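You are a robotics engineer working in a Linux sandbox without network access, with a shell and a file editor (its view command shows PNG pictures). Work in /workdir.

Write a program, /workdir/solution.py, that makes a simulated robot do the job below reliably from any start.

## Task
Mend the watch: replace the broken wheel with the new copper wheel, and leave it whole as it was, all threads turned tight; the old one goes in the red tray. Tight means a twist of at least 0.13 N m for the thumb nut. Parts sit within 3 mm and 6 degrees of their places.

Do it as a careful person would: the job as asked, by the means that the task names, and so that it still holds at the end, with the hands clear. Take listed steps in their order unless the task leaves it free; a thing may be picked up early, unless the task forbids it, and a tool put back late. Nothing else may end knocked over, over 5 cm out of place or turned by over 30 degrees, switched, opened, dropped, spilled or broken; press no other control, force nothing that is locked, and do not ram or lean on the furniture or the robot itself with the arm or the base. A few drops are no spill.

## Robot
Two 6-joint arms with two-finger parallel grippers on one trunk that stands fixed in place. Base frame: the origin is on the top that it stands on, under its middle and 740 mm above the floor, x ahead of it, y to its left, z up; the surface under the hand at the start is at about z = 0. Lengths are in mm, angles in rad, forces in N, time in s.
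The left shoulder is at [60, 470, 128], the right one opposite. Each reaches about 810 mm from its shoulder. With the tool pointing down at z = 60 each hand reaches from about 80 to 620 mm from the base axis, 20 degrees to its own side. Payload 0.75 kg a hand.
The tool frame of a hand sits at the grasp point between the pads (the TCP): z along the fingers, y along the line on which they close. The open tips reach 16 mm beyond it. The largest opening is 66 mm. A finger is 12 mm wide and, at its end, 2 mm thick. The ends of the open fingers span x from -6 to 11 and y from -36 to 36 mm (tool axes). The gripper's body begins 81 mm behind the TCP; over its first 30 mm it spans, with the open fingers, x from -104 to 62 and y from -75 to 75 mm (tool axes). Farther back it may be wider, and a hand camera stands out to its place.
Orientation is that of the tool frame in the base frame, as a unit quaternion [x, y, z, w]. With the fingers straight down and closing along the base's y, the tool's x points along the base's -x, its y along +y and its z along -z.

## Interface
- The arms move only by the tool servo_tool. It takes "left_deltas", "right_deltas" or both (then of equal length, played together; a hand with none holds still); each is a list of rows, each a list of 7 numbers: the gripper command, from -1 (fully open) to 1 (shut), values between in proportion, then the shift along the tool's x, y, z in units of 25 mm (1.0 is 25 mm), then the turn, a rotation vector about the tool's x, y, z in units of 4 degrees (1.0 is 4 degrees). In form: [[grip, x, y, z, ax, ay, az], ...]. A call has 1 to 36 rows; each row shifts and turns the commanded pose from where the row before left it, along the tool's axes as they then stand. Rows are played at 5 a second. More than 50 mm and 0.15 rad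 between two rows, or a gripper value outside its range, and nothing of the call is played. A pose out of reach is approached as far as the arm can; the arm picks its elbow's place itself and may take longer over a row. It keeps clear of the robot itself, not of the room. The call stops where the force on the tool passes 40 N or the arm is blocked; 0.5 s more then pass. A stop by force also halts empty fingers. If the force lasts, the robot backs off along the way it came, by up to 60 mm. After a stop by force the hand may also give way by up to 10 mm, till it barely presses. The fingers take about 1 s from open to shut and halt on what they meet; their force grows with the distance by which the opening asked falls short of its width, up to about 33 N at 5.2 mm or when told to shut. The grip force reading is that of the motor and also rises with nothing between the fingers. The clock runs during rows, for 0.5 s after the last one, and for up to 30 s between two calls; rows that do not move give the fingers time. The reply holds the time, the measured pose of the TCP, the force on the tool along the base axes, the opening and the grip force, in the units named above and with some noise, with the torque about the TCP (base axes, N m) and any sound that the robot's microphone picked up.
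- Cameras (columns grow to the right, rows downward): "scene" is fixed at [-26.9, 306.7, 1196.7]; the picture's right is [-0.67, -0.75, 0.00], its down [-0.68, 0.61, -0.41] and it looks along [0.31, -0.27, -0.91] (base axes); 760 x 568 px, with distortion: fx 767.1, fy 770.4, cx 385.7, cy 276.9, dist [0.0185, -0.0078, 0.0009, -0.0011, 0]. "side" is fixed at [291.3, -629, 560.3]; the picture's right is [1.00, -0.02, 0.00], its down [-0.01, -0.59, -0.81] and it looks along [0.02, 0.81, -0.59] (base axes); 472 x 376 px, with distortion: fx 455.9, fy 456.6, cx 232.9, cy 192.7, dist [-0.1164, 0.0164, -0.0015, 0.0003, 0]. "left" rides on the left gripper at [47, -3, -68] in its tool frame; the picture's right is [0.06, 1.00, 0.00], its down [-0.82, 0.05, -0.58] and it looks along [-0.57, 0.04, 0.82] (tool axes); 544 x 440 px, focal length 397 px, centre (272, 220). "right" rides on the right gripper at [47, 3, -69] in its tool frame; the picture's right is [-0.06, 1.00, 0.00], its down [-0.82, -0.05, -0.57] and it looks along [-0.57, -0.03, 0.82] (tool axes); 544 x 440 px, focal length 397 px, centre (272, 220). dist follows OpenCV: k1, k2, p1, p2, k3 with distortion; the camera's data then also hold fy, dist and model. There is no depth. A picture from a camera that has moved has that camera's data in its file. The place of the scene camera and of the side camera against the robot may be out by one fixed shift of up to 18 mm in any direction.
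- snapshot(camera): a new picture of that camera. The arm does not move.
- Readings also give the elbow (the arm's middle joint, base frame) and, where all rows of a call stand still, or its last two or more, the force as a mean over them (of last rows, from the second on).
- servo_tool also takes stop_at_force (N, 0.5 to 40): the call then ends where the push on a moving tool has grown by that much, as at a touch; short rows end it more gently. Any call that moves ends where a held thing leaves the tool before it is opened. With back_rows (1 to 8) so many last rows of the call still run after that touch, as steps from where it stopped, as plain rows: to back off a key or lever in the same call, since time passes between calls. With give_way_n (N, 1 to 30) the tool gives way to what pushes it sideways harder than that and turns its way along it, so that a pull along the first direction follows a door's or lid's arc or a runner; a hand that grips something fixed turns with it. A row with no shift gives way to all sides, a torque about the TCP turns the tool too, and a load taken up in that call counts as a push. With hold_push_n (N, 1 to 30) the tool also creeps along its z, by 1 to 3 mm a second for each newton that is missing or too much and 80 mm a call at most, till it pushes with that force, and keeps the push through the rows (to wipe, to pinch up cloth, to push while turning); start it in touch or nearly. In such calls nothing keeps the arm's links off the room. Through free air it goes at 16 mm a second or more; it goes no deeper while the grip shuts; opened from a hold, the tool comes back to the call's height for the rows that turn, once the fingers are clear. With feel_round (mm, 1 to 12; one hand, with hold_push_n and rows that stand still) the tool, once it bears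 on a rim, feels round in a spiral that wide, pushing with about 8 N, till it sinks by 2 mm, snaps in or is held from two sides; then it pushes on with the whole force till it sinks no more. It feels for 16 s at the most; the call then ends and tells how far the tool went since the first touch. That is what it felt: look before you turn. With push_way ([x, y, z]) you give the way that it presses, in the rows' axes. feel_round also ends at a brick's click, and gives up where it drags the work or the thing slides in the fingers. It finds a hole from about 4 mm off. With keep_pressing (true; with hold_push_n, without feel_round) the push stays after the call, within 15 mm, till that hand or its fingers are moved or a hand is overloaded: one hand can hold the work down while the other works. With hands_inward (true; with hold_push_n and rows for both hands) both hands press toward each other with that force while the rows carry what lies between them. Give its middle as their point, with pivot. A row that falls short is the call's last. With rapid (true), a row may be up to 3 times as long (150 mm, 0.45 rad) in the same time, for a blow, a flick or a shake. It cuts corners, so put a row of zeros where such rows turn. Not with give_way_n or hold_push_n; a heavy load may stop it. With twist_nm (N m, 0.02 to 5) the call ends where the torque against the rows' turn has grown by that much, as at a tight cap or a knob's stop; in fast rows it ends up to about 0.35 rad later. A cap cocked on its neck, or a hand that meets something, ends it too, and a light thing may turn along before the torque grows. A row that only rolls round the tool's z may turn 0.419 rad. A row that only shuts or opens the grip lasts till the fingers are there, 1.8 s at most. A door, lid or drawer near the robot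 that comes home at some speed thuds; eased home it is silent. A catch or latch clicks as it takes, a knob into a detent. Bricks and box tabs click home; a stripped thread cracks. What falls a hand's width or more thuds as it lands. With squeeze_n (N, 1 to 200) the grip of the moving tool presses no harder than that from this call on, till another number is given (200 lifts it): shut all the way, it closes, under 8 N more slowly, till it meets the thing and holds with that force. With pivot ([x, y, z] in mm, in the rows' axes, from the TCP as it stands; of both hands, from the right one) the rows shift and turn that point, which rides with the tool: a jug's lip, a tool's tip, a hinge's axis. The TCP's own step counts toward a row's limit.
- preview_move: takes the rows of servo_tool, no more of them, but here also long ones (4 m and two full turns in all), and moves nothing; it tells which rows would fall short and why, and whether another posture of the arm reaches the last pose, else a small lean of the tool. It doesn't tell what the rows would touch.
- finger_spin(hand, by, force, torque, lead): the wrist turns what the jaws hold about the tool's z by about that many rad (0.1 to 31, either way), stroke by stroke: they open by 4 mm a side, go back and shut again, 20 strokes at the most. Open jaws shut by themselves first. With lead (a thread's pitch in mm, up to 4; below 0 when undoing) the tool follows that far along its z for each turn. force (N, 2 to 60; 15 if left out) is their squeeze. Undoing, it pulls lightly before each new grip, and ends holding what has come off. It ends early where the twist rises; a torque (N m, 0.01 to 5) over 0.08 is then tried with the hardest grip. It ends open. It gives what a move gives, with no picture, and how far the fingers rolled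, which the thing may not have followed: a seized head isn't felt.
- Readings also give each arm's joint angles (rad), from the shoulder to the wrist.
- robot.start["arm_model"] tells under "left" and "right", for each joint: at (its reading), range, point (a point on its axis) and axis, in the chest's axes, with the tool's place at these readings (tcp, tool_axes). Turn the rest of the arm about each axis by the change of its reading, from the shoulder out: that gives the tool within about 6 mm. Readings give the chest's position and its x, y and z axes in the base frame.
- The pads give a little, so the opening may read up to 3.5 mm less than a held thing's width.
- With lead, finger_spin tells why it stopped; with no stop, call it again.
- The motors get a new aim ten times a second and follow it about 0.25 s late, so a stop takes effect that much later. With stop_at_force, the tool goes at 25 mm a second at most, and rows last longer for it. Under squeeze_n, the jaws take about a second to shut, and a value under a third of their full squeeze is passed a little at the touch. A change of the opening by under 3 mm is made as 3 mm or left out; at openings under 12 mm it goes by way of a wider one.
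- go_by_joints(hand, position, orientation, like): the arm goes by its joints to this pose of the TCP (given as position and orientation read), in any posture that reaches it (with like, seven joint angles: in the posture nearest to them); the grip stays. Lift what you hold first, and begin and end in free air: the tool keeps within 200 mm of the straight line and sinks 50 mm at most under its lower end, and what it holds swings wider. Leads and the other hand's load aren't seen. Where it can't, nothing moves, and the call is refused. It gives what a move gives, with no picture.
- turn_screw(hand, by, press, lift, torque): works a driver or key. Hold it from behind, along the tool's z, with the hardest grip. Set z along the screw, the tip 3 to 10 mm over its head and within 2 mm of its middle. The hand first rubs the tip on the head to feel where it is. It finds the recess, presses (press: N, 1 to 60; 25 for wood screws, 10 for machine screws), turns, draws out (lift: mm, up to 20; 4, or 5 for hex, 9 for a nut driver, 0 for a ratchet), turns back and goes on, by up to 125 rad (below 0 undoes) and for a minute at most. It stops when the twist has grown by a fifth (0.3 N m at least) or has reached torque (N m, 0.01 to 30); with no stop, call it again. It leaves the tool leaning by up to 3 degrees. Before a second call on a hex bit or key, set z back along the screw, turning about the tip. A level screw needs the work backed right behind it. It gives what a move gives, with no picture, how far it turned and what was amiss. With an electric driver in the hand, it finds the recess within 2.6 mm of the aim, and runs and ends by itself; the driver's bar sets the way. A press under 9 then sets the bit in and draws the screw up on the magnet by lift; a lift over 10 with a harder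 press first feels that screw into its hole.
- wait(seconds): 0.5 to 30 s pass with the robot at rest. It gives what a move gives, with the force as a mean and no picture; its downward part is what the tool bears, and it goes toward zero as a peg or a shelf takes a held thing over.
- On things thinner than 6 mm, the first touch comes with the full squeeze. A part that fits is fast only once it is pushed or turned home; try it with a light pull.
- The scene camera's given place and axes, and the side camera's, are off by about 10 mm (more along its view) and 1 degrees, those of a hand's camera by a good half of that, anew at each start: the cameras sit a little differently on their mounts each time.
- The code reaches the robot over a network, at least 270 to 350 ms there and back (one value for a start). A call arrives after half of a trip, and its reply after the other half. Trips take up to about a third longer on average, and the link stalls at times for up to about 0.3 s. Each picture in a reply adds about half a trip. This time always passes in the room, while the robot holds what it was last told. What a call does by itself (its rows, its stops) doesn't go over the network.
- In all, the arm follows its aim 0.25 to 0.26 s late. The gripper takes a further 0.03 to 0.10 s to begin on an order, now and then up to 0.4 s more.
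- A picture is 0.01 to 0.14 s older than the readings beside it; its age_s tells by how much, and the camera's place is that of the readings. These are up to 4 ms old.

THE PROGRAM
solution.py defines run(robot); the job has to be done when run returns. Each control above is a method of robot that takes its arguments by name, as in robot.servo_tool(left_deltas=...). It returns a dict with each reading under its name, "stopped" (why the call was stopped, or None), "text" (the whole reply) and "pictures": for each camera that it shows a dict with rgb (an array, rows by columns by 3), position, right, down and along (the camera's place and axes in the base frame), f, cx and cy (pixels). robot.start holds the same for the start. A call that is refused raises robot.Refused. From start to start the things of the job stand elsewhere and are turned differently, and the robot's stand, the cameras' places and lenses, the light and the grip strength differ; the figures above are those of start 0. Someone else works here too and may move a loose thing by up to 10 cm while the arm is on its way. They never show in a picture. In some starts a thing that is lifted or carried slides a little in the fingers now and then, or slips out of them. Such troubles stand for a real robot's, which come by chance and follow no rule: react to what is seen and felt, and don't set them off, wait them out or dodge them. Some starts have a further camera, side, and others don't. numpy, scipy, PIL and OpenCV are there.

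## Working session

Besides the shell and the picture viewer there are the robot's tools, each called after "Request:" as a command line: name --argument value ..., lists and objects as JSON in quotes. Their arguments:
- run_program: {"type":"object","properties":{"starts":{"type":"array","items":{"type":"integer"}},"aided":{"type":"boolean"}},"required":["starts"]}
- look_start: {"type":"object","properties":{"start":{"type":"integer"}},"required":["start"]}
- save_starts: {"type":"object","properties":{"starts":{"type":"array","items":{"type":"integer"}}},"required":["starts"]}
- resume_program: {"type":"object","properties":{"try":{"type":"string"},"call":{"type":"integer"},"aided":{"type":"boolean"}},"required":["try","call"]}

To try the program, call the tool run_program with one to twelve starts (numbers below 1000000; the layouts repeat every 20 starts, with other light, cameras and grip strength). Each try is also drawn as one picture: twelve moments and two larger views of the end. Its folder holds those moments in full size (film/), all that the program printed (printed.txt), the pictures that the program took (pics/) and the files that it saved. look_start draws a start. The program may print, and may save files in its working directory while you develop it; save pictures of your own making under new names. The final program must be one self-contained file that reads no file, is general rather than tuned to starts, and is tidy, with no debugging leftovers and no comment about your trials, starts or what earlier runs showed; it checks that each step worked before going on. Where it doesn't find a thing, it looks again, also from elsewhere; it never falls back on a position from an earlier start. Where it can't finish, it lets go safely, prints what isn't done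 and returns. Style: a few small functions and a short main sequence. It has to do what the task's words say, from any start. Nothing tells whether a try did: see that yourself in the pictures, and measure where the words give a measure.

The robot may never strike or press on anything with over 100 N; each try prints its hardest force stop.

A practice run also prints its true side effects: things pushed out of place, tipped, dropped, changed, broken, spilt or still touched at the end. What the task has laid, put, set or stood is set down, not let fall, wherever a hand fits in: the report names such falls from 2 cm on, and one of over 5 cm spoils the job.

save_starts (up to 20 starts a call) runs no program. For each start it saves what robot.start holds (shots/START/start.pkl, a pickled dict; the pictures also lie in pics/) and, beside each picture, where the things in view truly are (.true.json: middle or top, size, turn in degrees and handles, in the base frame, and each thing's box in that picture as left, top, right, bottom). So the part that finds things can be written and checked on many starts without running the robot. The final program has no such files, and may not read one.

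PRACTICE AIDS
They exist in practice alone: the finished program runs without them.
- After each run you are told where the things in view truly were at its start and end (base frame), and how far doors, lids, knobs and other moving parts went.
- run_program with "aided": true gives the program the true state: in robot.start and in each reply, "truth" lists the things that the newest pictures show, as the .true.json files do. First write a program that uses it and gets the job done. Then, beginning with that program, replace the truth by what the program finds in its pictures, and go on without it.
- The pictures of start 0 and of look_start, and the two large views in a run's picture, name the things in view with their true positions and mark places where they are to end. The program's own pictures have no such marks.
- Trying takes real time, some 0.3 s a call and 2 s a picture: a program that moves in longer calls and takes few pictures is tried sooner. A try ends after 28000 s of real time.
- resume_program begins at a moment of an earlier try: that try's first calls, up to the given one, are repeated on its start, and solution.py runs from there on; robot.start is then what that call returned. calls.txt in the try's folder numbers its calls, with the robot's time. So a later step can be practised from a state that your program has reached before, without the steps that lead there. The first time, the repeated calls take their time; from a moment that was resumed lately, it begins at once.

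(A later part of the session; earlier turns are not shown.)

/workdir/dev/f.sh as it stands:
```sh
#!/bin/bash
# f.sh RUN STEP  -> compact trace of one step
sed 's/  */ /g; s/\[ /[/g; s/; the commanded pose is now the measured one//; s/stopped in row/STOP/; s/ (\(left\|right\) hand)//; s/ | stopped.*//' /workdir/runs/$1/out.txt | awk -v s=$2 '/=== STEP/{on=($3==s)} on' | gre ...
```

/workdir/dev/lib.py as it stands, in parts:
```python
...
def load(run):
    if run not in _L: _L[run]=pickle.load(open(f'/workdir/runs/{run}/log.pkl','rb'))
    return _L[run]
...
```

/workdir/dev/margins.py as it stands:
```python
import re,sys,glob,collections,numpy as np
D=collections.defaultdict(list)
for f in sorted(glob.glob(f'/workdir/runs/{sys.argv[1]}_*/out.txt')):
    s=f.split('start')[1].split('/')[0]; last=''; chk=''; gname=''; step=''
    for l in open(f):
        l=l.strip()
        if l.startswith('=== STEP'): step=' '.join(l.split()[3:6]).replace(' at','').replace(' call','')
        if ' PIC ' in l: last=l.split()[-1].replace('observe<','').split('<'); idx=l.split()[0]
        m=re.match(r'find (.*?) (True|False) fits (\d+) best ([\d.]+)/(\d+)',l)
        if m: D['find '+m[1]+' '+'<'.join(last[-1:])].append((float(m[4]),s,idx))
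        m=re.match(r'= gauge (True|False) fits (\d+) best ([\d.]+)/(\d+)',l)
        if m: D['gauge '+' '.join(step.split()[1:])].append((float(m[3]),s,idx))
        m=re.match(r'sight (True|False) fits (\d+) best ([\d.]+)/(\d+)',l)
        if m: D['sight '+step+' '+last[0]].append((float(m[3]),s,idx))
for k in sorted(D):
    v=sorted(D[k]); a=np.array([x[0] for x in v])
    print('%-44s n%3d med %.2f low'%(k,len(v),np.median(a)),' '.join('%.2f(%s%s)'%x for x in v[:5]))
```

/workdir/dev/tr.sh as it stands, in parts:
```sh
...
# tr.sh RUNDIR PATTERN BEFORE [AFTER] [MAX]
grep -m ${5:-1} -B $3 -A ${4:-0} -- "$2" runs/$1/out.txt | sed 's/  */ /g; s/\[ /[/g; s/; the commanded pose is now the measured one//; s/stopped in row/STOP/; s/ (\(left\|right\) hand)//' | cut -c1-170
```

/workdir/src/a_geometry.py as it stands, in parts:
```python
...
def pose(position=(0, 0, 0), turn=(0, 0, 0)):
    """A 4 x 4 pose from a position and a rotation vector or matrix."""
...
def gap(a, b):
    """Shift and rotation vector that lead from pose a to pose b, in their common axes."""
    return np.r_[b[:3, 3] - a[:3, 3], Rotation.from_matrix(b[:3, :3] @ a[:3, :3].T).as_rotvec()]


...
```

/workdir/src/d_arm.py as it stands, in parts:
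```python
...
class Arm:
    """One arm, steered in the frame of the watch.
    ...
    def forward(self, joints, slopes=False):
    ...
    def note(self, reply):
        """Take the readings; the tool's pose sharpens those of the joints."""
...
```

```bash
cd /workdir; for s in 302 304 319 306; do echo "== $s"; grep -m1 -B9 "TROUBLE something is in the way" runs/024_start$s/out.txt | sed 's/  */ /g; s/\[ /[/g' | cut -c1-170; done
```

```text
== 302
 #796 l t1907 glide<insert [1.5 0.6 78. ] y0 l0.5 c [3. -2. 17.] F [-4. 5. -5.] Tz 0.01 o 14.8 
 #797 PIC left observe<insert<put_on
 > gauge left 
 = gauge True fits 1 best 1.00/55 held [3.6 0. 3.9 -0. 0.4 0.5] at [-2.1 0.6 74.1] h-0.1 l0.6
 sight True fits 1 best 0.89/240 moved [0.2 0.2 -0.4] [0. 0. -0.]
 #798 l t1910 glide<settle [2.4 -1.5 80.2] y0 l0.3 c [2. -0. 15.] F [-2. 3. -3.] Tz 0.02 o 14.8 
 #799 l t1913 glide<settle [3.7 -0.9 76.5] y0 l0.5 c [1. -0. 18.] F [9. -12. 2.] Tz -0.04 o 14.8 
 #800 l t1916 glide<settle [2.9 0.6 83.4] y0 l0.4 c [2. -2. 13.] F [-6. 8. -2.] Tz 0.01 o 14.8 
 #801 l t1919 glide<settle [4.2 0.6 88.4] y1 l0.6 c [1. -2. 10.] F [-6. 6. -0.] Tz 0.0 o 14.8 
 !! TROUBLE something is in the way of the left hand
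== 304
 #603 r t1460 glide<settle [36.2 -67.1 62.1] y-60 l0.2 c [-0. 4. 16.] F [6. 6. 1.] Tz 0.03 o 19.5 
 #604 r t1462 glide<settle [35.4 -66.9 62. ] y-60 l0.3 c [-0. 4. 16.] F [-3. -4. -3.] Tz 0.01 o 19.5 
 #605 r t1465 glide<settle [36.2 -65.8 65.3] y-60 l0.2 c [-1. 3. 13.] F [4. 4. 1.] Tz -0.01 o 19.5 
 #606 r t1468 glide<line_up [35.8 -64.4 57.6] y-60 l0.2 c [1. 3. 16.] F [3. 4. -0.] Tz -0.03 o 19.5 
 #607 r t1471 glide<settle [36.2 -66.5 62.8] y-60 l0.3 c [-1. 4. 17.] F [10. 12. 2.] Tz 0.05 o 19.5 
 #608 r t1474 glide<settle [35.9 -66.5 64.4] y-60 l0.2 c [-1. 4. 14.] F [-2. -3. -2.] Tz 0.01 o 19.5 
 #609 r t1477 glide<settle [33.8 -67.6 61.9] y-60 l0.5 c [0. 4. 18.] F [-4. -6. -3.] Tz 0.0 o 19.5 
 #610 r t1480 glide<settle [35.6 -65.7 66.7] y-60 l0.4 c [-1. 3. 12.] F [6. 8. 1.] Tz -0.04 o 19.5 
 #611 r t1483 glide<settle [35.5 -65.2 69.2] y-60 l0.2 c [-1. 2. 8.] F [-4. -6. -1.] Tz 0.02 o 19.5 
 !! TROUBLE something is in the way of the right hand
== 319
 #587 r t1435 set_fingers<grasp [37. -61.6 49.4] y-60 l1.9 c [2. 1. 16.] F [9. 13. 6.] Tz 0.03 o 19.8 
 > tighten right thumb nut
 #588 r t1438 roll<regrip [37.5 -60.9 50.7] y-141 l2.1 c [1. 2. 15.] F [7. 9. 1.] Tz -0.01 o 33.8 
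 #589 r t1441 glide<settle [35.2 -62.5 49.2] y-141 l1.7 c [2. 2. 16.] F [-6. -7. -2.] Tz -0.01 o 33.8 
 #590 r t1448 roll<stroke [36. -62.9 48.8] y-119 l2.0 c [1. 3. 12.] F [4. 5. 7.] Tz 0.05 o 19.5 
 #591 r t1452 roll<regrip [36.1 -63.1 52.2] y-142 l2.1 c [2. 2. 13.] F [-4. -6. -2.] Tz 0.04 o 33.5 
 #592 r t1456 glide<settle [36. -62.5 50.8] y-142 l2.0 c [1. 2. 13.] F [-4. -5. -3.] Tz 0.03 o 33.5 
 #593 r t1458 glide<settle [35.5 -63. 50.4] y-142 l1.8 c [1. 2. 13.] F [-2. -3. 0.] Tz -0.01 o 33.5 
 #594 r t1461 glide<settle [35.5 -61.7 53.8] y-142 l2.0 c [1. 1. 8.] F [-9. -13. -1.] Tz -0.02 o 33.5 
 !! TROUBLE something is in the way of the right hand
== 306
 #586 l t1366 glide<insert [35.2 -62.9 66.1] y-60 l0.5 c [1. -2. 12.] F [-3. 4. -1.] Tz -0.01 o 19.4 
 #587 PIC left observe<insert<put_on
 > gauge left 
 = gauge True fits 1 best 0.97/70 held [2.3 0.2 2.9 -0.4 0.4 121.9] at [34.2 -60.8 63.2] h177.9 l0.3
 sight True fits 1 best 0.96/147 moved [-0.3 -0. 0.8] [-0.1 -0. 0. ]
 #588 l t1370 glide<settle [34.4 -61.8 58.2] y-60 l0.8 c [1. -2. 20.] F [6. -8. 0.] Tz -0.01 o 19.4 
 #589 l t1373 glide<settle [34.8 -61.2 59.8] y-60 l0.8 c [1. -3. 19.] F [6. -7. 1.] Tz -0.02 o 19.4 
 #590 l t1376 glide<settle [33.8 -61.6 51.7] y-60 l1.2 c [3. -3. 26.] F [9. -12. -2.] Tz -0.05 o 19.4 
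 #591 l t1379 glide<settle [34.2 -62.6 70.3] y-60 l0.7 c [2. -2. 11.] F [-4. 5. -1.] Tz 0.03 o 19.4 
 !! TROUBLE something is in the way of the left hand
```

```bash
cd /workdir; dev/f.sh 024_start316 10 175 | grep -v "go<travel\|> locate\|go<use\|go<rise" | head -150
```

```text
=== STEP 10 put_on dial at call 370 cpu 13
> put_on dial
 > rehearse left dial
 sight True fits 1 best 0.77/106 moved [-0.2 -0.1 0.2] [-0. -0. 0.]
 sight True fits 1 best 0.80/110 moved [-0.2 -0.1 0.1] [0. 0. -0.]
 = rehearse -0.337176636326134
 > take dial left
 find dial True fits 1 best 0.99/231 [0.4 216.3 1.4] h0.3 l0.1 TRUE [-1.8 215.3 0. ] h1 tilt0
 find dial True fits 1 best 0.98/198 [0.7 216.1 0.7] h0.2 l0.1 TRUE [-1.8 215.3 0. ] h1 tilt0
 > grasp left dial
 #383 l t889 glide<settle [3.3 278.8 13.6] y0 l0.2 c [4. -2. 6.] F [1. 1. -0.] Tz 0.05 o 65.9 
 #384 l t892 glide<settle [3.6 279.3 3. ] y0 l0.1 c [3. -2. 7.] F [0. -0. -0.] Tz 0.02 o 65.9 
 #385 l t894 set_fingers<grasp [3.7 279.2 3.1] y0 l0.1 c [3. -2. 6.] F [-0. -0. 0.] Tz 0.03 o 44.6 
 #386 l t897 glide<lift [3.8 280.1 12.5] y0 l0.4 c [4. -3. 7.] F [3. -1. -3.] Tz 0.02 o 44.6 
 = gauge True fits 1 best 0.93/126 held [3.2 -62.2 2.7 0.1 -0. 0.1] at [0.8 217.9 9.6] h0.1 l0.3
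 > insert left 
 #392 l t907 glide<insert [2.4 62.6 59.9] y0 l0.3 c [2. -3. 11.] F [-2. 2. -1.] Tz 0.0 o 0.0 STOP 10: the held thing left the tool
 !! TROUBLE the dial slipped out of the fingers
> let_go
 #393 l t909 set_fingers<free_hand [2.8 62.9 59.9] y0 l0.3 c [-0. -0. -0.] F [3. -3. 1.] Tz 0.02 o 33.1 
 #394 l t912 glide<free_hand [2.8 63.3 77.1] y0 l0.5 c [0. -0. 3.] F [4. -5. 2.] Tz -0.02 o 33.1 
> put_on dial
 > take_off dial
 > take dial
 sight False fits 25 best 0.40/130 moved [0. 0. 0.] [0. 0. 0.]
 sight False fits 169 best 0.40/131 moved [0. 0. 0.] [0. 0. 0.]
 find dial True fits 52 best 0.99/247 [-0.3 -2.9 49.1] h-0.2 l0.2 TRUE [0.1 -3.7 49. ] h1 tilt0
 sight False fits 25 best 0.37/112 moved [0. 0. 0.] [0. 0. 0.]
 sight False fits 169 best 0.37/112 moved [0. 0. 0.] [0. 0. 0.]
 find dial True fits 1 best 0.99/210 [-0.3 -2.8 49. ] h-0.2 l0.1 TRUE [0.1 -3.7 49. ] h1 tilt0
 > grasp left dial
 #401 l t928 glide<settle [2.3 59.9 61.9] y-0 l0.1 c [2. -2. 11.] F [3. -4. -0.] Tz 0.01 o 65.9 
 #402 l t931 glide<settle [0.9 61.6 50.3] y-0 l0.3 c [3. -4. 12.] F [-2. 1. -1.] Tz 0.01 o 65.9 
 #403 l t934 glide<settle [4. 59.1 50.5] y-0 l0.3 c [1. -2. 11.] F [5. -5. -0.] Tz 0.0 o 65.9 
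 #404 l t937 glide<settle [3.1 60.1 50.4] y-0 l0.2 c [1. -2. 12.] F [2. -3. -2.] Tz 0.01 o 65.9 
 #405 l t939 set_fingers<grasp [3.1 59.8 50.3] y-0 l0.2 c [1. -2. 12.] F [8. -7. 1.] Tz -0.04 o 44.6 
 #406 l t942 glide<lift [2.6 60.7 58.6] y-0 l0.1 c [2. -3. 13.] F [3. -3. -2.] Tz 0.03 o 44.6 
 = gauge True fits 1 best 0.93/126 held [3.4 -62.2 1.1 0.1 0.2 0.2] at [-1. -1.5 57.3] h-0.4 l0.2
 > set_down left [0. 216. 0.]
 = gauge True fits 1 best 0.93/126 held [3.3 -62.2 1.1 0.1 0.2 0.2] at [1.9 214.2 30.7] h0.3 l0.6
 #413 l t953 glide<set_down [2.4 277.8 7.9] y0 l0.3 c [4. -1. 7.] F [1. -1. -1.] Tz -0.01 o 44.6 
 #414 l t956 glide<set_down [3.8 278.4 1.3] y1 l0.6 c [3. -2. 3.] F [-7. 3. 8.] Tz -0.03 o 44.6 
 > release left
 #415 l t958 release<set_down [3.8 278.4 1.4] y1 l0.6 c [4. -2. 6.] F [1. 1. -0.] Tz 0.01 o 44.6 
 #416 l t959 set_fingers<release [3.9 278.3 1.4] y1 l0.6 c [4. -2. 6.] F [-2. 1. -0.] Tz 0.0 o 65.5 
 #417 l t962 glide<release [3.9 279. 22.4] y1 l0.6 c [3. -2. 8.] F [1. -1. -2.] Tz -0.03 o 65.5 
 > rehearse left dial
 sight True fits 1 best 0.79/108 moved [0.2 0.2 0.1] [-0. -0. 0.]
 sight True fits 1 best 0.78/106 moved [-0.5 0.1 -0.1] [0. 0. -0.]
 = rehearse -0.36522083943876793
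 > take dial left
 find dial True fits 1 best 0.99/231 [0.6 216.5 1.2] h0.4 l0.1 TRUE [-0.8 215.3 0. ] h1 tilt0
 find dial True fits 1 best 0.99/205 [0.7 216.4 0.7] h0.3 l0.1 TRUE [-0.8 215.3 0. ] h1 tilt0
 > grasp left dial
 #431 l t983 glide<settle [3.2 279.2 13.9] y0 l0.2 c [3. -1. 6.] F [3. -1. -1.] Tz 0.03 o 65.5 
 #432 l t986 glide<settle [3.1 279. 3.9] y1 l0.1 c [3. -1. 6.] F [1. -0. 0.] Tz 0.0 o 65.5 
 #433 l t988 set_fingers<grasp [3. 278.9 3.9] y0 l0.1 c [3. -1. 6.] F [-1. 0. 1.] Tz 0.0 o 44.6 
 #434 l t991 glide<lift [3.1 280. 13.3] y1 l0.2 c [3. -3. 7.] F [5. -2. -1.] Tz -0.02 o 44.6 
 = gauge True fits 1 best 0.94/131 held [3. -62.2 3.5 0.1 0.1 0.3] at [0.7 217.8 9.7] h0.2 l0.2
 > insert left 
 #440 l t1002 glide<insert [1.6 63.7 60.2] y0 l0.4 c [3. -4. 12.] F [-4. 5. -3.] Tz 0.02 o 44.6 
 = gauge True fits 1 best 0.93/129 held [3. -62.2 3.5 0. 0. 0.3] at [-1.3 1.5 56.3] h-0.1 l0.3
 sight False fits 25 best 0.61/46 moved [0. 0. 0.] [0. 0. 0.]
 sight False fits 169 best 0.61/46 moved [0. 0. 0.] [0. 0. 0.]
 !! TROUBLE the watch is not where it was
> let_go
 > set_down left [0. 216. 0.]
 = gauge True fits 9 best 0.94/130 held [3. -62.2 3.5 0.1 0.1 0.3] at [2.5 215.3 28.9] h-0.1 l0.7
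 #447 l t1015 glide<set_down [2.1 278.3 10.9] y1 l0.1 c [4. -2. 6.] F [2. -0. -1.] Tz 0.04 o 44.6 
 #448 l t1018 glide<set_down [3.2 277.9 3.7] y0 l0.4 c [3. -1. 2.] F [-3. 2. 6.] Tz -0.02 o 44.5 
 > release left
 #449 l t1019 release<set_down [3.2 277.9 3.8] y0 l0.4 c [4. -2. 6.] F [0. -0. -0.] Tz 0.02 o 44.5 
 #450 l t1020 set_fingers<release [3. 277.5 3.9] y0 l0.4 c [4. -1. 6.] F [0. -1. -0.] Tz -0.02 o 65.5 
 #451 l t1024 glide<release [2.9 277.3 24.9] y1 l0.5 c [4. -1. 8.] F [2. -0. -3.] Tz -0.03 o 65.5 
> put_on dial
 > rehearse left dial
 sight True fits 1 best 0.77/106 moved [0.3 -0.2 0.2] [-0. -0. 0.]
 sight True fits 1 best 0.80/109 moved [-0.1 -0.2 0.2] [-0. 0. -0.]
 = rehearse -0.2974137412135405
 > take dial left
 find dial True fits 1 best 1.00/235 [0.7 215.3 1.4] h-0.0 l0.1 TRUE [-0.8 215.3 0. ] h1 tilt0
 find dial True fits 1 best 0.97/199 [0.8 215. 1. ] h0.0 l0.1 TRUE [-0.8 215.3 0. ] h1 tilt0
 > grasp left dial
 #465 l t1044 glide<settle [4.6 277.9 14.8] y0 l0.2 c [2. -2. 5.] F [2. -0. 1.] Tz -0.03 o 65.5 
 #466 l t1047 glide<settle [2.9 277.4 4.4] y0 l0.1 c [4. -1. 5.] F [0. 0. -1.] Tz 0.04 o 65.5 
 #467 l t1049 set_fingers<grasp [3. 277.4 4.5] y0 l0.1 c [4. -1. 5.] F [-0. 0. -1.] Tz 0.07 o 44.6 
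 #468 l t1052 glide<lift [2.7 276.8 13.8] y0 l0.4 c [4. -1. 7.] F [6. -2. -2.] Tz 0.04 o 44.6 
 = gauge True fits 11 best 0.93/131 held [2.2 -62.2 3.3 0.3 -0. 0.1] at [0.5 214.6 10.1] h-0.0 l0.2
 > insert left 
 #474 l t1063 glide<insert [1. 64.6 58.5] y0 l0.6 c [3. -4. 13.] F [-4. 4. -3.] Tz 0.02 o 44.6 
 = gauge True fits 1 best 0.93/131 held [2.2 -62.2 3.3 0.3 -0. 0.1] at [-1.1 2.4 54.6] h-0.1 l0.4
 sight False fits 25 best 0.70/45 moved [0. 0. 0.] [0. 0. 0.]
 sight False fits 169 best 0.70/45 moved [0. 0. 0.] [0. 0. 0.]
 !! TROUBLE the watch is not where it was
> let_go
 > set_down left [0. 216. 0.]
 = gauge True fits 7 best 0.94/132 held [2.2 -62.2 3.3 0.2 -0. 0.1] at [2.8 215.2 27.7] h0.1 l0.7
 #481 l t1076 glide<set_down [0.1 278.6 10.3] y0 l0.5 c [5. -2. 6.] F [-2. 1. -2.] Tz -0.01 o 44.6 
 #482 l t1079 glide<set_down [1.7 278.5 3.8] y0 l0.3 c [4. -2. 2.] F [-4. 2. 12.] Tz 0.04 o 44.5 
 > release left
 #483 l t1080 release<set_down [1.9 278.5 4.1] y0 l0.3 c [4. -2. 6.] F [-1. 2. 1.] Tz 0.0 o 44.5 
 #484 l t1082 set_fingers<release [1.9 278.4 4.1] y1 l0.3 c [4. -1. 6.] F [-1. 2. -1.] Tz -0.01 o 65.5 
 #485 l t1085 glide<release [1.4 278.7 25. ] y1 l0.4 c [4. -2. 7.] F [-2. 0. -2.] Tz 0.0 o 65.5 
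> put_on dial
 > rehearse left dial
 sight True fits 1 best 0.82/112 moved [0.3 0.1 0.1] [-0. 0. 0.]
 sight True fits 1 best 0.76/104 moved [-0.2 0.2 -0.1] [0. 0. 0.]
 = rehearse -0.20857939341699178
 > take dial left
 find dial True fits 1 best 0.99/231 [-0.7 216.5 1.4] h-0.0 l0.1 TRUE [-2.8 216.3 0. ] h1 tilt0
 find dial True fits 1 best 0.96/196 [-0.7 216.6 0.8] h-0.1 l0.1 TRUE [-2.8 216.3 0. ] h1 tilt0
 > grasp left dial
 #499 l t1106 glide<settle [2. 279.7 13.4] y-0 l0.0 c [4. -2. 6.] F [0. -0. -1.] Tz -0.01 o 65.5 
 #500 l t1109 glide<settle [2.2 278.6 3.9] y-0 l0.0 c [4. -1. 6.] F [-1. -0. -1.] Tz 0.04 o 65.5 
 #501 l t1110 set_fingers<grasp [2.4 278.7 4. ] y-0 l0.1 c [4. -1. 6.] F [-0. 1. 0.] Tz 0.01 o 44.6 
 #502 l t1114 glide<lift [2.5 279.8 13.6] y-0 l0.2 c [4. -2. 7.] F [-2. 2. -3.] Tz -0.03 o 44.6 
 = gauge True fits 7 best 0.93/128 held [2.8 -62.2 3. 0.3 0.2 -0. ] at [-0.4 217.5 10.4] h-0.1 l0.1
 > insert left 
 !! TROUBLE the dial slipped out of the fingers
> let_go
 #505 l t1118 set_fingers<free_hand [1.6 280.7 78.3] y-0 l0.8 c [-0. -0. 0.] F [4. -2. 2.] Tz 0.02 o 33.1 
 #506 l t1121 glide<free_hand [1.1 281.5 97.6] y0 l1.0 c [0. -1. 1.] F [2. -1. -0.] Tz 0.03 o 33.1 
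> put_on dial
 > take_off dial
 > take dial
 find dial True fits 1 best 1.00/229 [-5.7 222.4 1.6] h-1.2 l0.1 TRUE [-7.9 222.2 0. ] h-1 tilt0
 find dial True fits 1 best 0.97/198 [-6.2 222. 1.5] h-1.2 l0.3 TRUE [-7.9 222.2 0. ] h-1 tilt0
 > grasp left dial
 #512 l t1130 glide<settle [-2.7 285.6 13.7] y-1 l0.2 c [4. -2. 6.] F [-1. 1. -1.] Tz -0.01 o 65.9 
 #513 l t1133 glide<settle [-2.6 285. 3.9] y-1 l0.3 c [4. -2. 6.] F [0. 1. -3.] Tz 0.0 o 65.9 
 #514 l t1135 set_fingers<grasp [-2.9 285.1 4.1] y-1 l0.3 c [5. -2. 6.] F [-3. 1. 0.] Tz 0.06 o 44.6 
 #515 l t1138 glide<lift [-3.3 286.2 13. ] y-1 l0.2 c [5. -3. 7.] F [2. -1. -3.] Tz 0.01 o 44.6 
 = gauge True fits 11 best 0.93/130 held [2.1 -62.2 3.2 -0.2 0. 0.3] at [-6.7 224.1 9.9] h-1.5 l0.3
 > set_down left [0. 216. 0.]
 = gauge True fits 7 best 0.94/131 held [2.1 -62.2 3.3 -0.2 -0. 0.3] at [-2.8 218.4 18. ] h0.1 l0.8
 #519 l t1144 glide<set_down [2. 279.3 9.3] y0 l0.3 c [4. -3. 7.] F [2. -0. -1.] Tz 0.04 o 44.6 
 #520 l t1147 glide<set_down [3.5 278.4 3.4] y1 l0.6 c [3. -2. 2.] F [-3. 1. 7.] Tz -0.02 o 44.5 
 > release left
 #521 l t1148 release<set_down [3.6 278.4 3.5] y1 l0.5 c [4. -2. 6.] F [-0. -0. 0.] Tz 0.07 o 44.5 
 #522 l t1150 set_fingers<release [3.7 278.4 3.6] y1 l0.6 c [4. -2. 6.] F [-3. 1. -1.] Tz -0.03 o 65.5 
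 #523 l t1153 glide<release [3.9 278.6 25.3] y0 l0.6 c [4. -2. 7.] F [-0. -0. -0.] Tz 0.03 o 65.5 
 > rehearse left dial
 sight True fits 1 best 0.82/111 moved [-0.2 -0.5 -0.1] [-0. 0. -0.]
 sight True fits 1 best 0.76/104 moved [0.2 0.2 -0.1] [0. 0. -0.]
 = rehearse -0.34808523905583766
 > take dial left
 find dial True fits 1 best 1.00/234 [1.5 216. 1. ] h-0.1 l0.1 TRUE [-0.8 215.3 0. ] h1 tilt0
 find dial True fits 1 best 0.97/197 [1.4 216.2 0.7] h-0.1 l0.2 TRUE [-0.8 215.3 0. ] h1 tilt0
 > grasp left dial
 #537 l t1173 glide<settle [3.7 279.3 13.1] y0 l0.1 c [4. -2. 7.] F [-0. 1. -1.] Tz 0.0 o 65.5 
```

```bash
cd /workdir; python3 dev/margins.py 024 | cut -c1-170; for r in 022 024; do grep -h -A2 "= gauge True.*-62\.[0-9] " runs/${r}_*/out.txt | grep "sight" | awk '{print $6}' | tr '\n' ' '; echo; done
```

```text
find broken wheel discard                    n 12 med 0.69 low 0.68(302#345) 0.68(306#291) 0.68(309#267) 0.68(310#263) 0.68(315#283)
find broken wheel inspect                    n 12 med 0.77 low 0.70(300#241) 0.73(304#246) 0.73(315#237) 0.74(316#252) 0.75(301#240)
find broken wheel search                     n 24 med 0.76 low 0.21(302#286) 0.23(302#288) 0.72(302#295) 0.72(313#263) 0.73(315#258)
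find cap inspect                             n 12 med 0.93 low 0.81(316#39) 0.89(300#39) 0.90(301#39) 0.90(313#43) 0.91(309#44)
find cap search                              n 22 med 0.90 low 0.81(313#664) 0.81(315#672) 0.84(310#635) 0.85(300#687) 0.86(304#765)
find copper wheel search                     n 44 med 0.88 low 0.79(300#303) 0.81(301#277) 0.81(304#306) 0.82(300#324) 0.82(306#306)
find dial inspect                            n 12 med 0.99 low 0.99(300#216) 0.99(301#215) 0.99(304#221) 0.99(306#216) 0.99(309#221)
find dial locate                             n  1 med 1.00 low 1.00(302#232)
find dial search                             n 51 med 0.99 low 0.14(302#226) 0.15(302#228) 0.21(306#375) 0.96(316#498) 0.97(310#334)
find hour hand inspect                       n 12 med 0.65 low 0.59(315#80) 0.60(300#81) 0.60(313#85) 0.62(302#82) 0.62(306#80)
find hour hand search                        n 20 med 0.94 low 0.91(315#611) 0.93(301#569) 0.93(301#571) 0.93(310#574) 0.93(313#599)
find minute hand inspect                     n 12 med 0.95 low 0.88(310#61) 0.91(313#65) 0.91(316#61) 0.91(318#60) 0.93(319#60)
find minute hand search                      n 20 med 0.94 low 0.92(301#606) 0.93(302#756) 0.93(304#733) 0.93(304#735) 0.93(313#632)
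find red tray discard                        n 12 med 0.91 low 0.80(304#291) 0.82(315#283) 0.83(313#288) 0.85(309#267) 0.86(318#291)
find red tray search                         n 25 med 0.98 low 0.80(304#241) 0.82(313#237) 0.82(315#232) 0.86(309#241) 0.86(310#234)
find thumb nut inspect                       n 38 med 0.94 low 0.87(301#141) 0.87(316#104) 0.88(301#104) 0.88(310#103) 0.89(315#100)
find thumb nut search                        n120 med 0.97 low 0.00(319#378) 0.00(319#380) 0.31(300#389) 0.38(300#391) 0.89(301#365)
gauge broken wheel                           n 56 med 0.86 low 0.79(302#302) 0.80(306#251) 0.80(306#274) 0.81(304#274) 0.81(304#278)
gauge cap                                    n 59 med 0.96 low 0.58(306#44) 0.62(304#778) 0.62(309#49) 0.64(300#700) 0.64(306#45)
gauge copper wheel                           n 45 med 0.91 low 0.86(304#340) 0.86(319#315) 0.87(315#332) 0.87(316#346) 0.88(304#334)
gauge dial                                   n 69 med 0.95 low 0.90(318#231) 0.91(310#224) 0.91(318#226) 0.93(301#340) 0.93(304#380)
gauge hour hand                              n 45 med 0.90 low 0.78(310#88) 0.79(300#87) 0.80(302#87) 0.80(306#86) 0.80(310#585)
gauge minute hand                            n 45 med 0.96 low 0.88(300#65) 0.89(300#661) 0.90(309#633) 0.90(309#70) 0.91(302#67)
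gauge thumb nut                              n194 med 0.96 low 0.79(316#126) 0.82(304#641) 0.84(304#421) 0.85(304#616) 0.86(300#124)
sight discard broken wheel hover             n 12 med 0.69 low 0.62(302#263) 0.62(310#238) 0.63(300#241) 0.64(309#245) 0.67(306#241)
sight prepare watch_views                    n 96 med 0.92 low 0.86(309#9) 0.87(309#15) 0.89(300#31) 0.89(313#31) 0.89(316#22)
sight put_on cap hover                       n 10 med 0.95 low 0.93(309#692) 0.93(310#659) 0.93(319#768) 0.94(300#710) 0.95(301#656)
sight put_on cap insert                      n 11 med 0.91 low 0.88(309#681) 0.88(310#649) 0.89(302#797) 0.89(302#826) 0.90(318#678)
sight put_on copper wheel hover              n 12 med 0.67 low 0.63(300#345) 0.64(302#406) 0.64(306#352) 0.66(318#325) 0.67(309#348)
sight put_on copper wheel insert             n 13 med 0.59 low 0.54(300#337) 0.55(316#346) 0.56(319#315) 0.57(306#341) 0.57(310#312)
sight put_on copper wheel rehearse           n 24 med 0.76 low 0.68(300#293) 0.70(302#350) 0.70(309#272) 0.72(306#296) 0.73(302#352)
sight put_on dial hover                      n  9 med 0.37 low 0.32(306#375) 0.32(306#377) 0.34(306#377) 0.35(306#375) 0.37(316#400)
sight put_on dial insert                     n 17 med 0.61 low 0.54(309#372) 0.55(316#547) 0.57(302#481) 0.57(310#345) 0.57(316#547)
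sight put_on dial rehearse                   n 36 med 0.76 low 0.66(304#367) 0.67(309#354) 0.68(302#462) 0.70(309#352) 0.71(302#412)
sight put_on hour hand hover                 n 10 med 0.95 low 0.89(319#714) 0.90(300#642) 0.91(313#627) 0.93(318#630) 0.95(309#615)
sight put_on hour hand insert                n 11 med 0.95 low 0.93(301#582) 0.93(310#585) 0.93(313#610) 0.93(315#624) 0.94(304#717)
sight put_on minute hand hover               n 10 med 0.94 low 0.90(310#630) 0.94(301#629) 0.94(309#663) 0.94(315#667) 0.94(318#660)
sight put_on minute hand insert              n 11 med 0.96 low 0.92(309#651) 0.94(309#633) 0.94(310#620) 0.95(302#770) 0.95(304#747)
sight screw_on thumb nut hover               n 67 med 0.87 low 0.77(300#611) 0.78(304#655) 0.79(304#698) 0.80(300#565) 0.80(310#453)
sight screw_on thumb nut insert              n 40 med 0.92 low 0.81(304#590) 0.83(304#547) 0.84(300#557) 0.84(301#452) 0.85(304#641)
sight screw_on thumb nut unscrew             n  1 med 0.99 low 0.99(319#613)
sight take_off cap hover                     n 12 med 0.94 low 0.92(302#39) 0.92(309#44) 0.92(318#39) 0.93(306#39) 0.94(300#39)
sight take_off cap pull                      n 12 med 0.91 low 0.88(310#45) 0.89(304#46) 0.89(309#49) 0.89(318#44) 0.91(300#44)
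sight take_off dial hover                    n 12 med 0.99 low 0.97(310#213) 0.99(300#216) 0.99(301#215) 0.99(302#216) 0.99(304#221)
sight take_off hour hand hover               n 12 med 0.93 low 0.89(315#80) 0.89(316#83) 0.90(313#85) 0.91(319#80) 0.92(300#81)
sight take_off minute hand hover             n 12 med 0.95 low 0.94(309#65) 0.94(318#60) 0.94(319#60) 0.95(301#60) 0.95(315#60)
sight take_off thumb nut hover               n 36 med 0.89 low 0.79(304#178) 0.84(319#176) 0.85(300#177) 0.85(301#104) 0.85(310#103)
sight take_off thumb nut unscrew             n 39 med 0.95 low 0.80(319#158) 0.84(300#159) 0.86(306#157) 0.88(319#121) 0.90(301#161)
1.00/68 0.63/134 0.96/69 0.56/133 0.90/142 0.53/123 0.99/154 0.70/138 0.64/145 0.66/145 0.90/156 0.60/83 1.00/106 0.92/76 0.58/121 0.58/107 1.00/108 0.58/90 0.94/101 0.58/38 0.46/31 1.00/67 0.60/90 
0.70/167 0.84/76 1.00/66 0.62/121 1.00/70 0.57/132 0.95/142 0.87/98 1.00/59 0.60/107 0.97/134 0.62/143 0.54/103 0.91/79 0.57/110 0.96/161 0.65/131 1.00/70 0.58/99 0.97/74 0.61/46 0.61/46 0.70/45 0.70/45 0.57/44 0.55/42 0.91/74 0.57/133 0.87/125 0.94/67 0.66/157 0.99/68 0.90/103 
```

```bash
cd /workdir; dev/f.sh 024_start306 13 175 | grep -v "go<travel\|> locate\|go<use\|go<rise" | grep "settle\|line\|TROUBLE\|insert" | head -70; grep "lined up" runs/024_start306/out.txt | sed 's/  */ /g' | cut -c1-200
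```

```text
 #576 l t1344 glide<settle [-235.5 -32.5 14.6] y-0 l0.3 c [-1. -5. 10.] F [-0. 6. -1.] Tz -0.05 o 33.4 
 #577 l t1348 glide<settle [-237.6 -32.8 1.9] y-0 l0.3 c [1. -5. 10.] F [-0. 1. -1.] Tz 0.01 o 33.4 
 #578 l t1350 glide<settle [-235.8 -34.2 1.9] y-0 l0.2 c [-1. -4. 10.] F [0. -4. -1.] Tz 0.03 o 33.4 
 > insert left 
 #586 l t1366 glide<insert [35.2 -62.9 66.1] y-60 l0.5 c [1. -2. 12.] F [-3. 4. -1.] Tz -0.01 o 19.4 
 #588 l t1370 glide<settle [34.4 -61.8 58.2] y-60 l0.8 c [1. -2. 20.] F [6. -8. 0.] Tz -0.01 o 19.4 
 #589 l t1373 glide<settle [34.8 -61.2 59.8] y-60 l0.8 c [1. -3. 19.] F [6. -7. 1.] Tz -0.02 o 19.4 
 #590 l t1376 glide<settle [33.8 -61.6 51.7] y-60 l1.2 c [3. -3. 26.] F [9. -12. -2.] Tz -0.05 o 19.4 
 #591 l t1379 glide<settle [34.2 -62.6 70.3] y-60 l0.7 c [2. -2. 11.] F [-4. 5. -1.] Tz 0.03 o 19.4 
 !! TROUBLE something is in the way of the left hand
 #609 l t1410 glide<settle [-237.5 -34.9 16.1] y-1 l0.3 c [1. -4. 10.] F [0. -5. -0.] Tz -0.03 o 33.6 
 #610 l t1414 glide<settle [-237.4 -33.1 4.1] y-0 l0.1 c [1. -5. 9.] F [0. -2. -0.] Tz 0.0 o 33.6 
 > insert left 
 #618 l t1429 glide<insert [35.5 -62.7 64.5] y-60 l0.5 c [1. -1. 16.] F [3. -6. 0.] Tz -0.02 o 19.4 
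 #620 l t1433 glide<settle [35. -62. 66.3] y-60 l0.4 c [2. -2. 15.] F [7. -9. 2.] Tz -0.02 o 19.4 
 #621 l t1436 glide<settle [35.3 -62.5 72.7] y-60 l0.6 c [1. -1. 10.] F [-8. 11. -2.] Tz 0.01 o 19.4 
 !! TROUBLE something is in the way of the left hand
 #639 l t1467 glide<settle [-236.4 -30. 14.9] y-0 l0.1 c [-0. -5. 10.] F [1. 0. -1.] Tz 0.05 o 33.6 
 #640 l t1470 glide<settle [-236.4 -30.3 3.3] y-0 l0.1 c [-0. -5. 10.] F [-2. 5. -2.] Tz 0.03 o 33.6 
 > insert left 
 #648 l t1486 glide<insert [33.8 -62.4 55.9] y-60 l0.9 c [2. -2. 23.] F [9. -12. 0.] Tz -0.03 o 19.4 
 #650 l t1490 glide<settle [36.4 -62.8 68.1] y-60 l0.7 c [-0. -2. 10.] F [4. -5. 3.] Tz -0.03 o 19.4 
 #651 l t1493 glide<settle [34.7 -61.9 56.3] y-60 l0.8 c [1. -2. 20.] F [3. -4. -1.] Tz 0.01 o 19.4 
 #652 l t1496 glide<settle [34.2 -60.5 52.7] y-60 l0.8 c [2. -4. 26.] F [13. -18. -0.] Tz -0.01 o 19.4 
 #653 l t1499 glide<settle [34.9 -62.2 50.9] y-60 l1.0 c [1. -2. 27.] F [11. -17. -0.] Tz 0.03 o 19.4 
 #654 l t1503 glide<settle [35.9 -63.3 69.8] y-60 l0.6 c [1. -1. 10.] F [-6. 7. -1.] Tz 0.0 o 19.4 
 !! TROUBLE something is in the way of the left hand
 #672 l t1534 glide<settle [-236.2 -34.1 14.3] y-0 l0.1 c [-0. -5. 11.] F [1. -1. 1.] Tz 0.0 o 33.6 
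 #673 l t1537 glide<settle [-237.3 -34.8 3.2] y-1 l0.1 c [1. -4. 9.] F [-2. 5. -1.] Tz -0.06 o 33.6 
 #674 l t1540 glide<settle [-236.2 -33.2 0.8] y-0 l0.1 c [-0. -5. 11.] F [-1. 4. -2.] Tz 0.01 o 33.6 
 > insert left 
 #682 l t1556 glide<insert [35.7 -62. 62.9] y-60 l0.4 c [0. -2. 16.] F [-5. 7. -2.] Tz 0.04 o 19.4 
 #684 l t1559 glide<settle [35. -61.3 55.6] y-60 l0.8 c [1. -3. 24.] F [11. -15. 0.] Tz -0.05 o 19.4 
 #685 l t1562 glide<settle [35.8 -62.6 66. ] y-60 l0.3 c [0. -2. 15.] F [-6. 6. -2.] Tz 0.0 o 19.4 
 #686 l t1565 glide<settle [34.7 -61.5 58.5] y-60 l0.5 c [1. -3. 22.] F [11. -15. 0.] Tz 0.0 o 19.4 
 #687 l t1568 glide<settle [35.2 -61.9 58.9] y-60 l0.6 c [1. -2. 20.] F [-3. 5. -3.] Tz 0.02 o 19.4 
 #688 l t1571 glide<settle [35.3 -62.5 57.3] y-60 l0.5 c [1. -2. 20.] F [-2. 3. -4.] Tz -0.05 o 19.4 
 #689 l t1574 glide<settle [36. -63.6 72.9] y-60 l0.8 c [0. -1. 8.] F [-0. 0. 1.] Tz 0.0 o 19.4 
 !! TROUBLE something is in the way of the left hand
 #707 l t1605 glide<settle [-238.9 -33.1 17.9] y-1 l0.3 c [1. -5. 8.] F [-2. 6. -1.] Tz 0.05 o 33.4 
 #708 l t1608 glide<settle [-238.1 -34.8 5.2] y-0 l0.2 c [1. -4. 8.] F [-0. 2. -1.] Tz -0.02 o 33.4 
 #709 l t1611 glide<settle [-238.4 -33. 3.7] y-0 l0.0 c [1. -5. 9.] F [-0. 1. -2.] Tz -0.02 o 33.4 
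 > insert left 
 #717 l t1627 glide<insert [35.5 -63. 68.4] y-60 l0.5 c [1. -2. 9.] F [-9. 12. -1.] Tz -0.03 o 19.4 
 #719 l t1631 glide<settle [35. -62.3 61.7] y-60 l0.2 c [1. -2. 16.] F [2. -4. -0.] Tz 0.02 o 19.4 
 #720 l t1633 glide<settle [35.2 -62.2 60.1] y-60 l0.2 c [1. -2. 17.] F [-2. 3. -2.] Tz 0.01 o 19.4 
 #721 l t1636 glide<settle [35.1 -62.1 53.7] y-60 l0.6 c [2. -2. 22.] F [9. -13. 1.] Tz 0.0 o 19.4 
 #722 l t1639 glide<settle [34.2 -60.9 53.9] y-60 l0.7 c [2. -3. 26.] F [12. -18. -1.] Tz 0.0 o 19.4 
 #723 l t1643 glide<settle [35.1 -61.1 62.5] y-60 l0.5 c [1. -2. 17.] F [-4. 6. -3.] Tz -0.02 o 19.4 
 #724 l t1646 glide<settle [34.4 -60.4 55.8] y-60 l0.7 c [2. -3. 26.] F [11. -13. 0.] Tz 0.01 o 19.4 
 #725 l t1649 glide<settle [35. -62. 64.5] y-60 l0.2 c [1. -2. 16.] F [-0. 0. -0.] Tz 0.01 o 19.4 
 #726 l t1652 glide<line_up [35.5 -62.2 54.6] y-60 l0.5 c [2. -3. 20.] F [1. -2. -2.] Tz -0.01 o 19.4 
 #727 l t1655 glide<settle [34.4 -61.2 60.9] y-60 l0.3 c [2. -3. 19.] F [-3. 4. -3.] Tz -0.03 o 19.4 
 #728 l t1658 glide<settle [34.9 -61.4 54.2] y-60 l0.9 c [1. -2. 23.] F [9. -13. 1.] Tz 0.02 o 19.4 
 #729 l t1661 glide<settle [35.3 -61.9 67.5] y-60 l0.2 c [1. -2. 14.] F [-1. 0. -0.] Tz 0.02 o 19.4 
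 #730 l t1664 glide<settle [35.3 -62.8 69.7] y-60 l0.5 c [1. -1. 10.] F [-2. 1. 1.] Tz 0.01 o 19.4 
 !! TROUBLE something is in the way of the left hand
 lined up: miss [-0.1 -0.3 0.9 -0. -0. 0. ] bias [ 0.6 -0.5] target [-10.4 39.4 39.1] sag [ 0.8 19.9 7.9 -1.6 1.9 2.7] fr [ 2.5 13.9 4.6 2.4 2.8 5. ]
 lined up: miss [ 0.6 0. 0.3 0.1 -0.1 -0.2] bias [-0.1 -0.9] target [ 3.9 62.2 54.4] sag [-1.2 22.3 10.6 0.5 -2.4 -0.7] fr [ 2.4 15.4 5. 2.9 2.6 4. ]
 lined up: miss [-0.5 -0.2 0.3 -0.1 0. -0.1] bias [0.3 0.2] target [37.5 65. 57.5] sag [-0.3 21.5 6.8 0.7 -0.8 0.7] fr [ 2.6 15.1 5. 2.9 2.9 4.3]
 lined up: miss [ 0.2 0.2 -1. 0.2 0. 0.1] bias [-0.2 -0.1] target [-74.9 0. 58.4] sag [-0.3 19.7 7.6 -0.4 -0.3 -2.2] fr [ 2.8 15.2 4.3 2.9 2.4 4.4]
```

```bash
cd /workdir; cat > dev/t32.py <<'EOF'
exec(open('/workdir/dev/lib.py').read())
class R: pass
def series(run,side,lo,hi):
    d=load(run); r=R(); r.start=d['start']; a=Arm(r,side); cmd=None
    for i,e in enumerate(d['log'][:hi+1]):
        kw=e['kw']; first=a.joints.copy(); path=None
        if e['name']=='go_by_joints' and kw['hand']==side: cmd=pose(kw['position'],Rotation.from_quat(kw['orientation']).as_matrix()); a.note(e['r'])
        elif e['name']=='servo_tool' and side+'_deltas' in kw:
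            path=[cmd]
            for row in kw[side+'_deltas']:
                if cmd is not None: cmd=cmd@pose(np.array(row[1:4])*25,np.radians(np.array(row[4:])*4)); path.append(cmd)
            a.note(e['r'])
            if e['r']['stopped']: cmd=a.forward(a.joints)
            if i>=lo: yield i,e,a,first,path
def ik(a,goal,j):
    for _ in range(60):
        f,s=a.forward(j,True); st=np.linalg.solve(s,gap(f,goal)); j=j+st*min(1,0.1/(abs(st).max()+1e-12))
        if abs(st).max()<1e-7: break
    return j
if __name__=='__main__':
    np.set_printoptions(precision=1)
    for i,e,a,first,path in series(sys.argv[1],sys.argv[2],int(sys.argv[3]),int(sys.argv[4])):
        J=[ik(a,p,first) for p in path]; k=[1,2]
        print(i,e['stack'][1][:7],'elbow %.3f'%a.joints[2],'cmd0',(J[0]-first)[k]*1e3,'lead',(J[-2]-first)[k]*1e3,'end',(J[-1]-first)[k]*1e3,'moved',(a.joints-first)[k]*1e3,'lead-after',(J[-2]-a.joints)[k]*1e3,'z %.1f'%e['est'][2,3],len(path)-1)
EOF
python3 dev/t32.py 024_start306 left 715 731; python3 dev/t32.py 024_start306 left 425 445
```

```text
716 travel elbow 0.404 cmd0 [-39.8  41.3] lead [ 6.8 39.2] end [ 6.8 39.2] moved [ 9.  53.4] lead-after [ -2.2 -14.2] z 97.1 2
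717 insert elbow 0.389 cmd0 [ -2.2 -14.2] lead [ 28.4 -19.1] end [ 13.7 -15.3] moved [ 29.8 -15.6] lead-after [-1.4 -3.5] z 84.4 13
719 settle elbow 0.397 cmd0 [-16.1   0.3] lead [-2.   4.1] end [-16.7   0.4] moved [6.6 8.6] lead-after [-8.6 -4.4] z 77.7 11
720 settle elbow 0.405 cmd0 [-23.3  -8.2] lead [-22.3  -8.3] end [-22.3  -8.3] moved [-1.   7.2] lead-after [-21.3 -15.5] z 76.1 10
721 settle elbow 0.405 cmd0 [-21.3 -15.5] lead [ -4.  -19.3] end [-18.6 -15.5] moved [10.7  0.6] lead-after [-14.7 -19.9] z 69.7 10
722 settle elbow 0.437 cmd0 [-29.3 -16.1] lead [-50.  -22.8] end [-35.9 -18.6] moved [-16.7  32.2] lead-after [-33.3 -55. ] z 69.9 11
723 settle elbow 0.374 cmd0 [-19.2 -50.8] lead [ -3.5 -59.3] end [-17.3 -54.4] moved [ 17.5 -63.7] lead-after [-21.1   4.4] z 78.5 11
724 settle elbow 0.438 cmd0 [-34.8   9.4] lead [-51.8  17.2] end [-38.9  13. ] moved [-21.   64.1] lead-after [-30.8 -46.9] z 71.8 10
725 settle elbow 0.384 cmd0 [-17.9 -51.1] lead [ -2.5 -58.3] end [-14.8 -54.7] moved [ 12.3 -53.8] lead-after [-14.8  -4.5] z 80.5 11
726 line_up elbow 0.405 cmd0 [-27.1  -0.9] lead [-5.9  5.5] end [-18.    2.7] moved [ 6.2 21.4] lead-after [-12.2 -16. ] z 70.6 11
727 settle elbow 0.423 cmd0 [-24.2 -18.8] lead [-46.4 -21.6] end [-34.4 -18.8] moved [-20.1  18.1] lead-after [-26.3 -39.7] z 76.9 11
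728 settle elbow 0.391 cmd0 [-14.3 -36.8] lead [  3.5 -44. ] end [ -7.8 -40.4] moved [ 28.  -32.2] lead-after [-24.5 -11.7] z 70.2 10
729 settle elbow 0.387 cmd0 [-35.8  -8.2] lead [-53.2  -3.3] end [-42.8  -6.5] moved [-20.5  -4.5] lead-after [-32.7   1.3] z 83.5 11
730 settle elbow 0.375 cmd0 [-22.3  -1.9] lead [-11.   5.] end [-21.2   1.2] moved [  2.  -11.3] lead-after [-12.9  16.3] z 85.7 11
731 rise elbow 0.447 cmd0 [-23.2  12.5] lead [-83.6  16.1] end [-83.6  16.1] moved [-68.5  71.8] lead-after [-15.1 -55.7] z 104.1 3
425 settle elbow 1.462 cmd0 [-21.2  -6.5] lead [-43.7 -19.4] end [-29.4 -14.2] moved [-8.3 -3.3] lead-after [-35.4 -16. ] z 75.5 11
426 settle elbow 1.460 cmd0 [-21.1 -10.9] lead [-20.2 -15.2] end [-20.2 -10. ] moved [ 0.2 -1.9] lead-after [-20.5 -13.3] z 76.0 10
427 line_up elbow 1.474 cmd0 [-20.5  -8.1] lead [-0.4  6.1] end [-14.8   0.9] moved [ 4.9 14. ] lead-after [-5.3 -7.9] z 69.7 10
428 settle elbow 1.460 cmd0 [-19.7 -13.1] lead [-40.8 -28.3] end [-26.4 -23.2] moved [ -4.2 -15. ] lead-after [-36.5 -13.4] z 75.9 11
429 line_up elbow 1.466 cmd0 [-22.2  -8.2] lead [1.6 2.1] end [-12.9  -3. ] moved [8.2 6. ] lead-after [-6.5 -3.9] z 70.4 10
430 settle elbow 1.459 cmd0 [-21.  -9.] lead [-45.2 -19.1] end [-30.8 -14. ] moved [-8.3 -6.3] lead-after [-37.  -12.8] z 76.1 11
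431 settle elbow 1.465 cmd0 [-22.5  -7.7] lead [-37.   -1.7] end [-22.5  -6.7] moved [-4.4  5.8] lead-after [-32.6  -7.5] z 76.4 10
432 settle elbow 1.464 cmd0 [-18.1 -12.6] lead [ -3.3 -19.3] end [-17.6 -14.5] moved [ 2.4 -1.2] lead-after [ -5.7 -18.1] z 75.6 10
433 settle elbow 1.461 cmd0 [-20.  -13.3] lead [ -4.6 -18.1] end [-19. -13.] moved [ 2.6 -2.9] lead-after [ -7.3 -15.1] z 75.2 10
434 line_up elbow 1.468 cmd0 [-21.6 -10.1] lead [ 0.8 -0.6] end [-13.5  -5.6] moved [5.2 7.3] lead-after [-4.4 -8. ] z 70.7 10
435 lower elbow 1.484 cmd0 [-18.7 -12.9] lead [6.7 9.2] end [-7.6  4.2] moved [ 3.9 15.6] lead-after [ 2.8 -6.4] z 64.5 11
436 lower elbow 1.497 cmd0 [-11.5 -11.4] lead [19.5 12.3] end [5.2 7.4] moved [22.  12.7] lead-after [-2.6 -0.4] z 50.7 12
437 put_on elbow 1.497 cmd0 [-16.9  -5.4] lead [-20.8 -10.6] end [-20.8 -10.6] moved [-0.2 -0.1] lead-after [-20.5 -10.5] z 50.8 2
438 release elbow 1.496 cmd0 [-20.5 -10.5] lead [-20.5 -10.5] end [-20.5 -10.5] moved [-0.1 -0.9] lead-after [-20.4  -9.6] z 51.1 1
439 release elbow 1.461 cmd0 [-20.4  -9.6] lead [-61.8 -49.5] end [-47.5 -44.5] moved [-28.3 -34.3] lead-after [-33.5 -15.2] z 74.0 13
441 rise elbow 1.394 cmd0 [-19.2 -10.2] lead [-58.2 -87.9] end [-58.2 -87.9] moved [-26.5 -67.7] lead-after [-31.6 -20.1] z 105.9 4
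442 travel elbow 2.054 cmd0 [-31.6 -20.1] lead [-518.7  657.1] end [-518.7  657.1] moved [-502.2  660.1] lead-after [-16.5  -3. ] z 115.1 7
444 travel elbow 2.092 cmd0 [-15.3  -5.1] lead [13.6 35.6] end [13.6 35.6] moved [13.4 36.3] lead-after [ 0.2 -0.7] z 100.9 2
```

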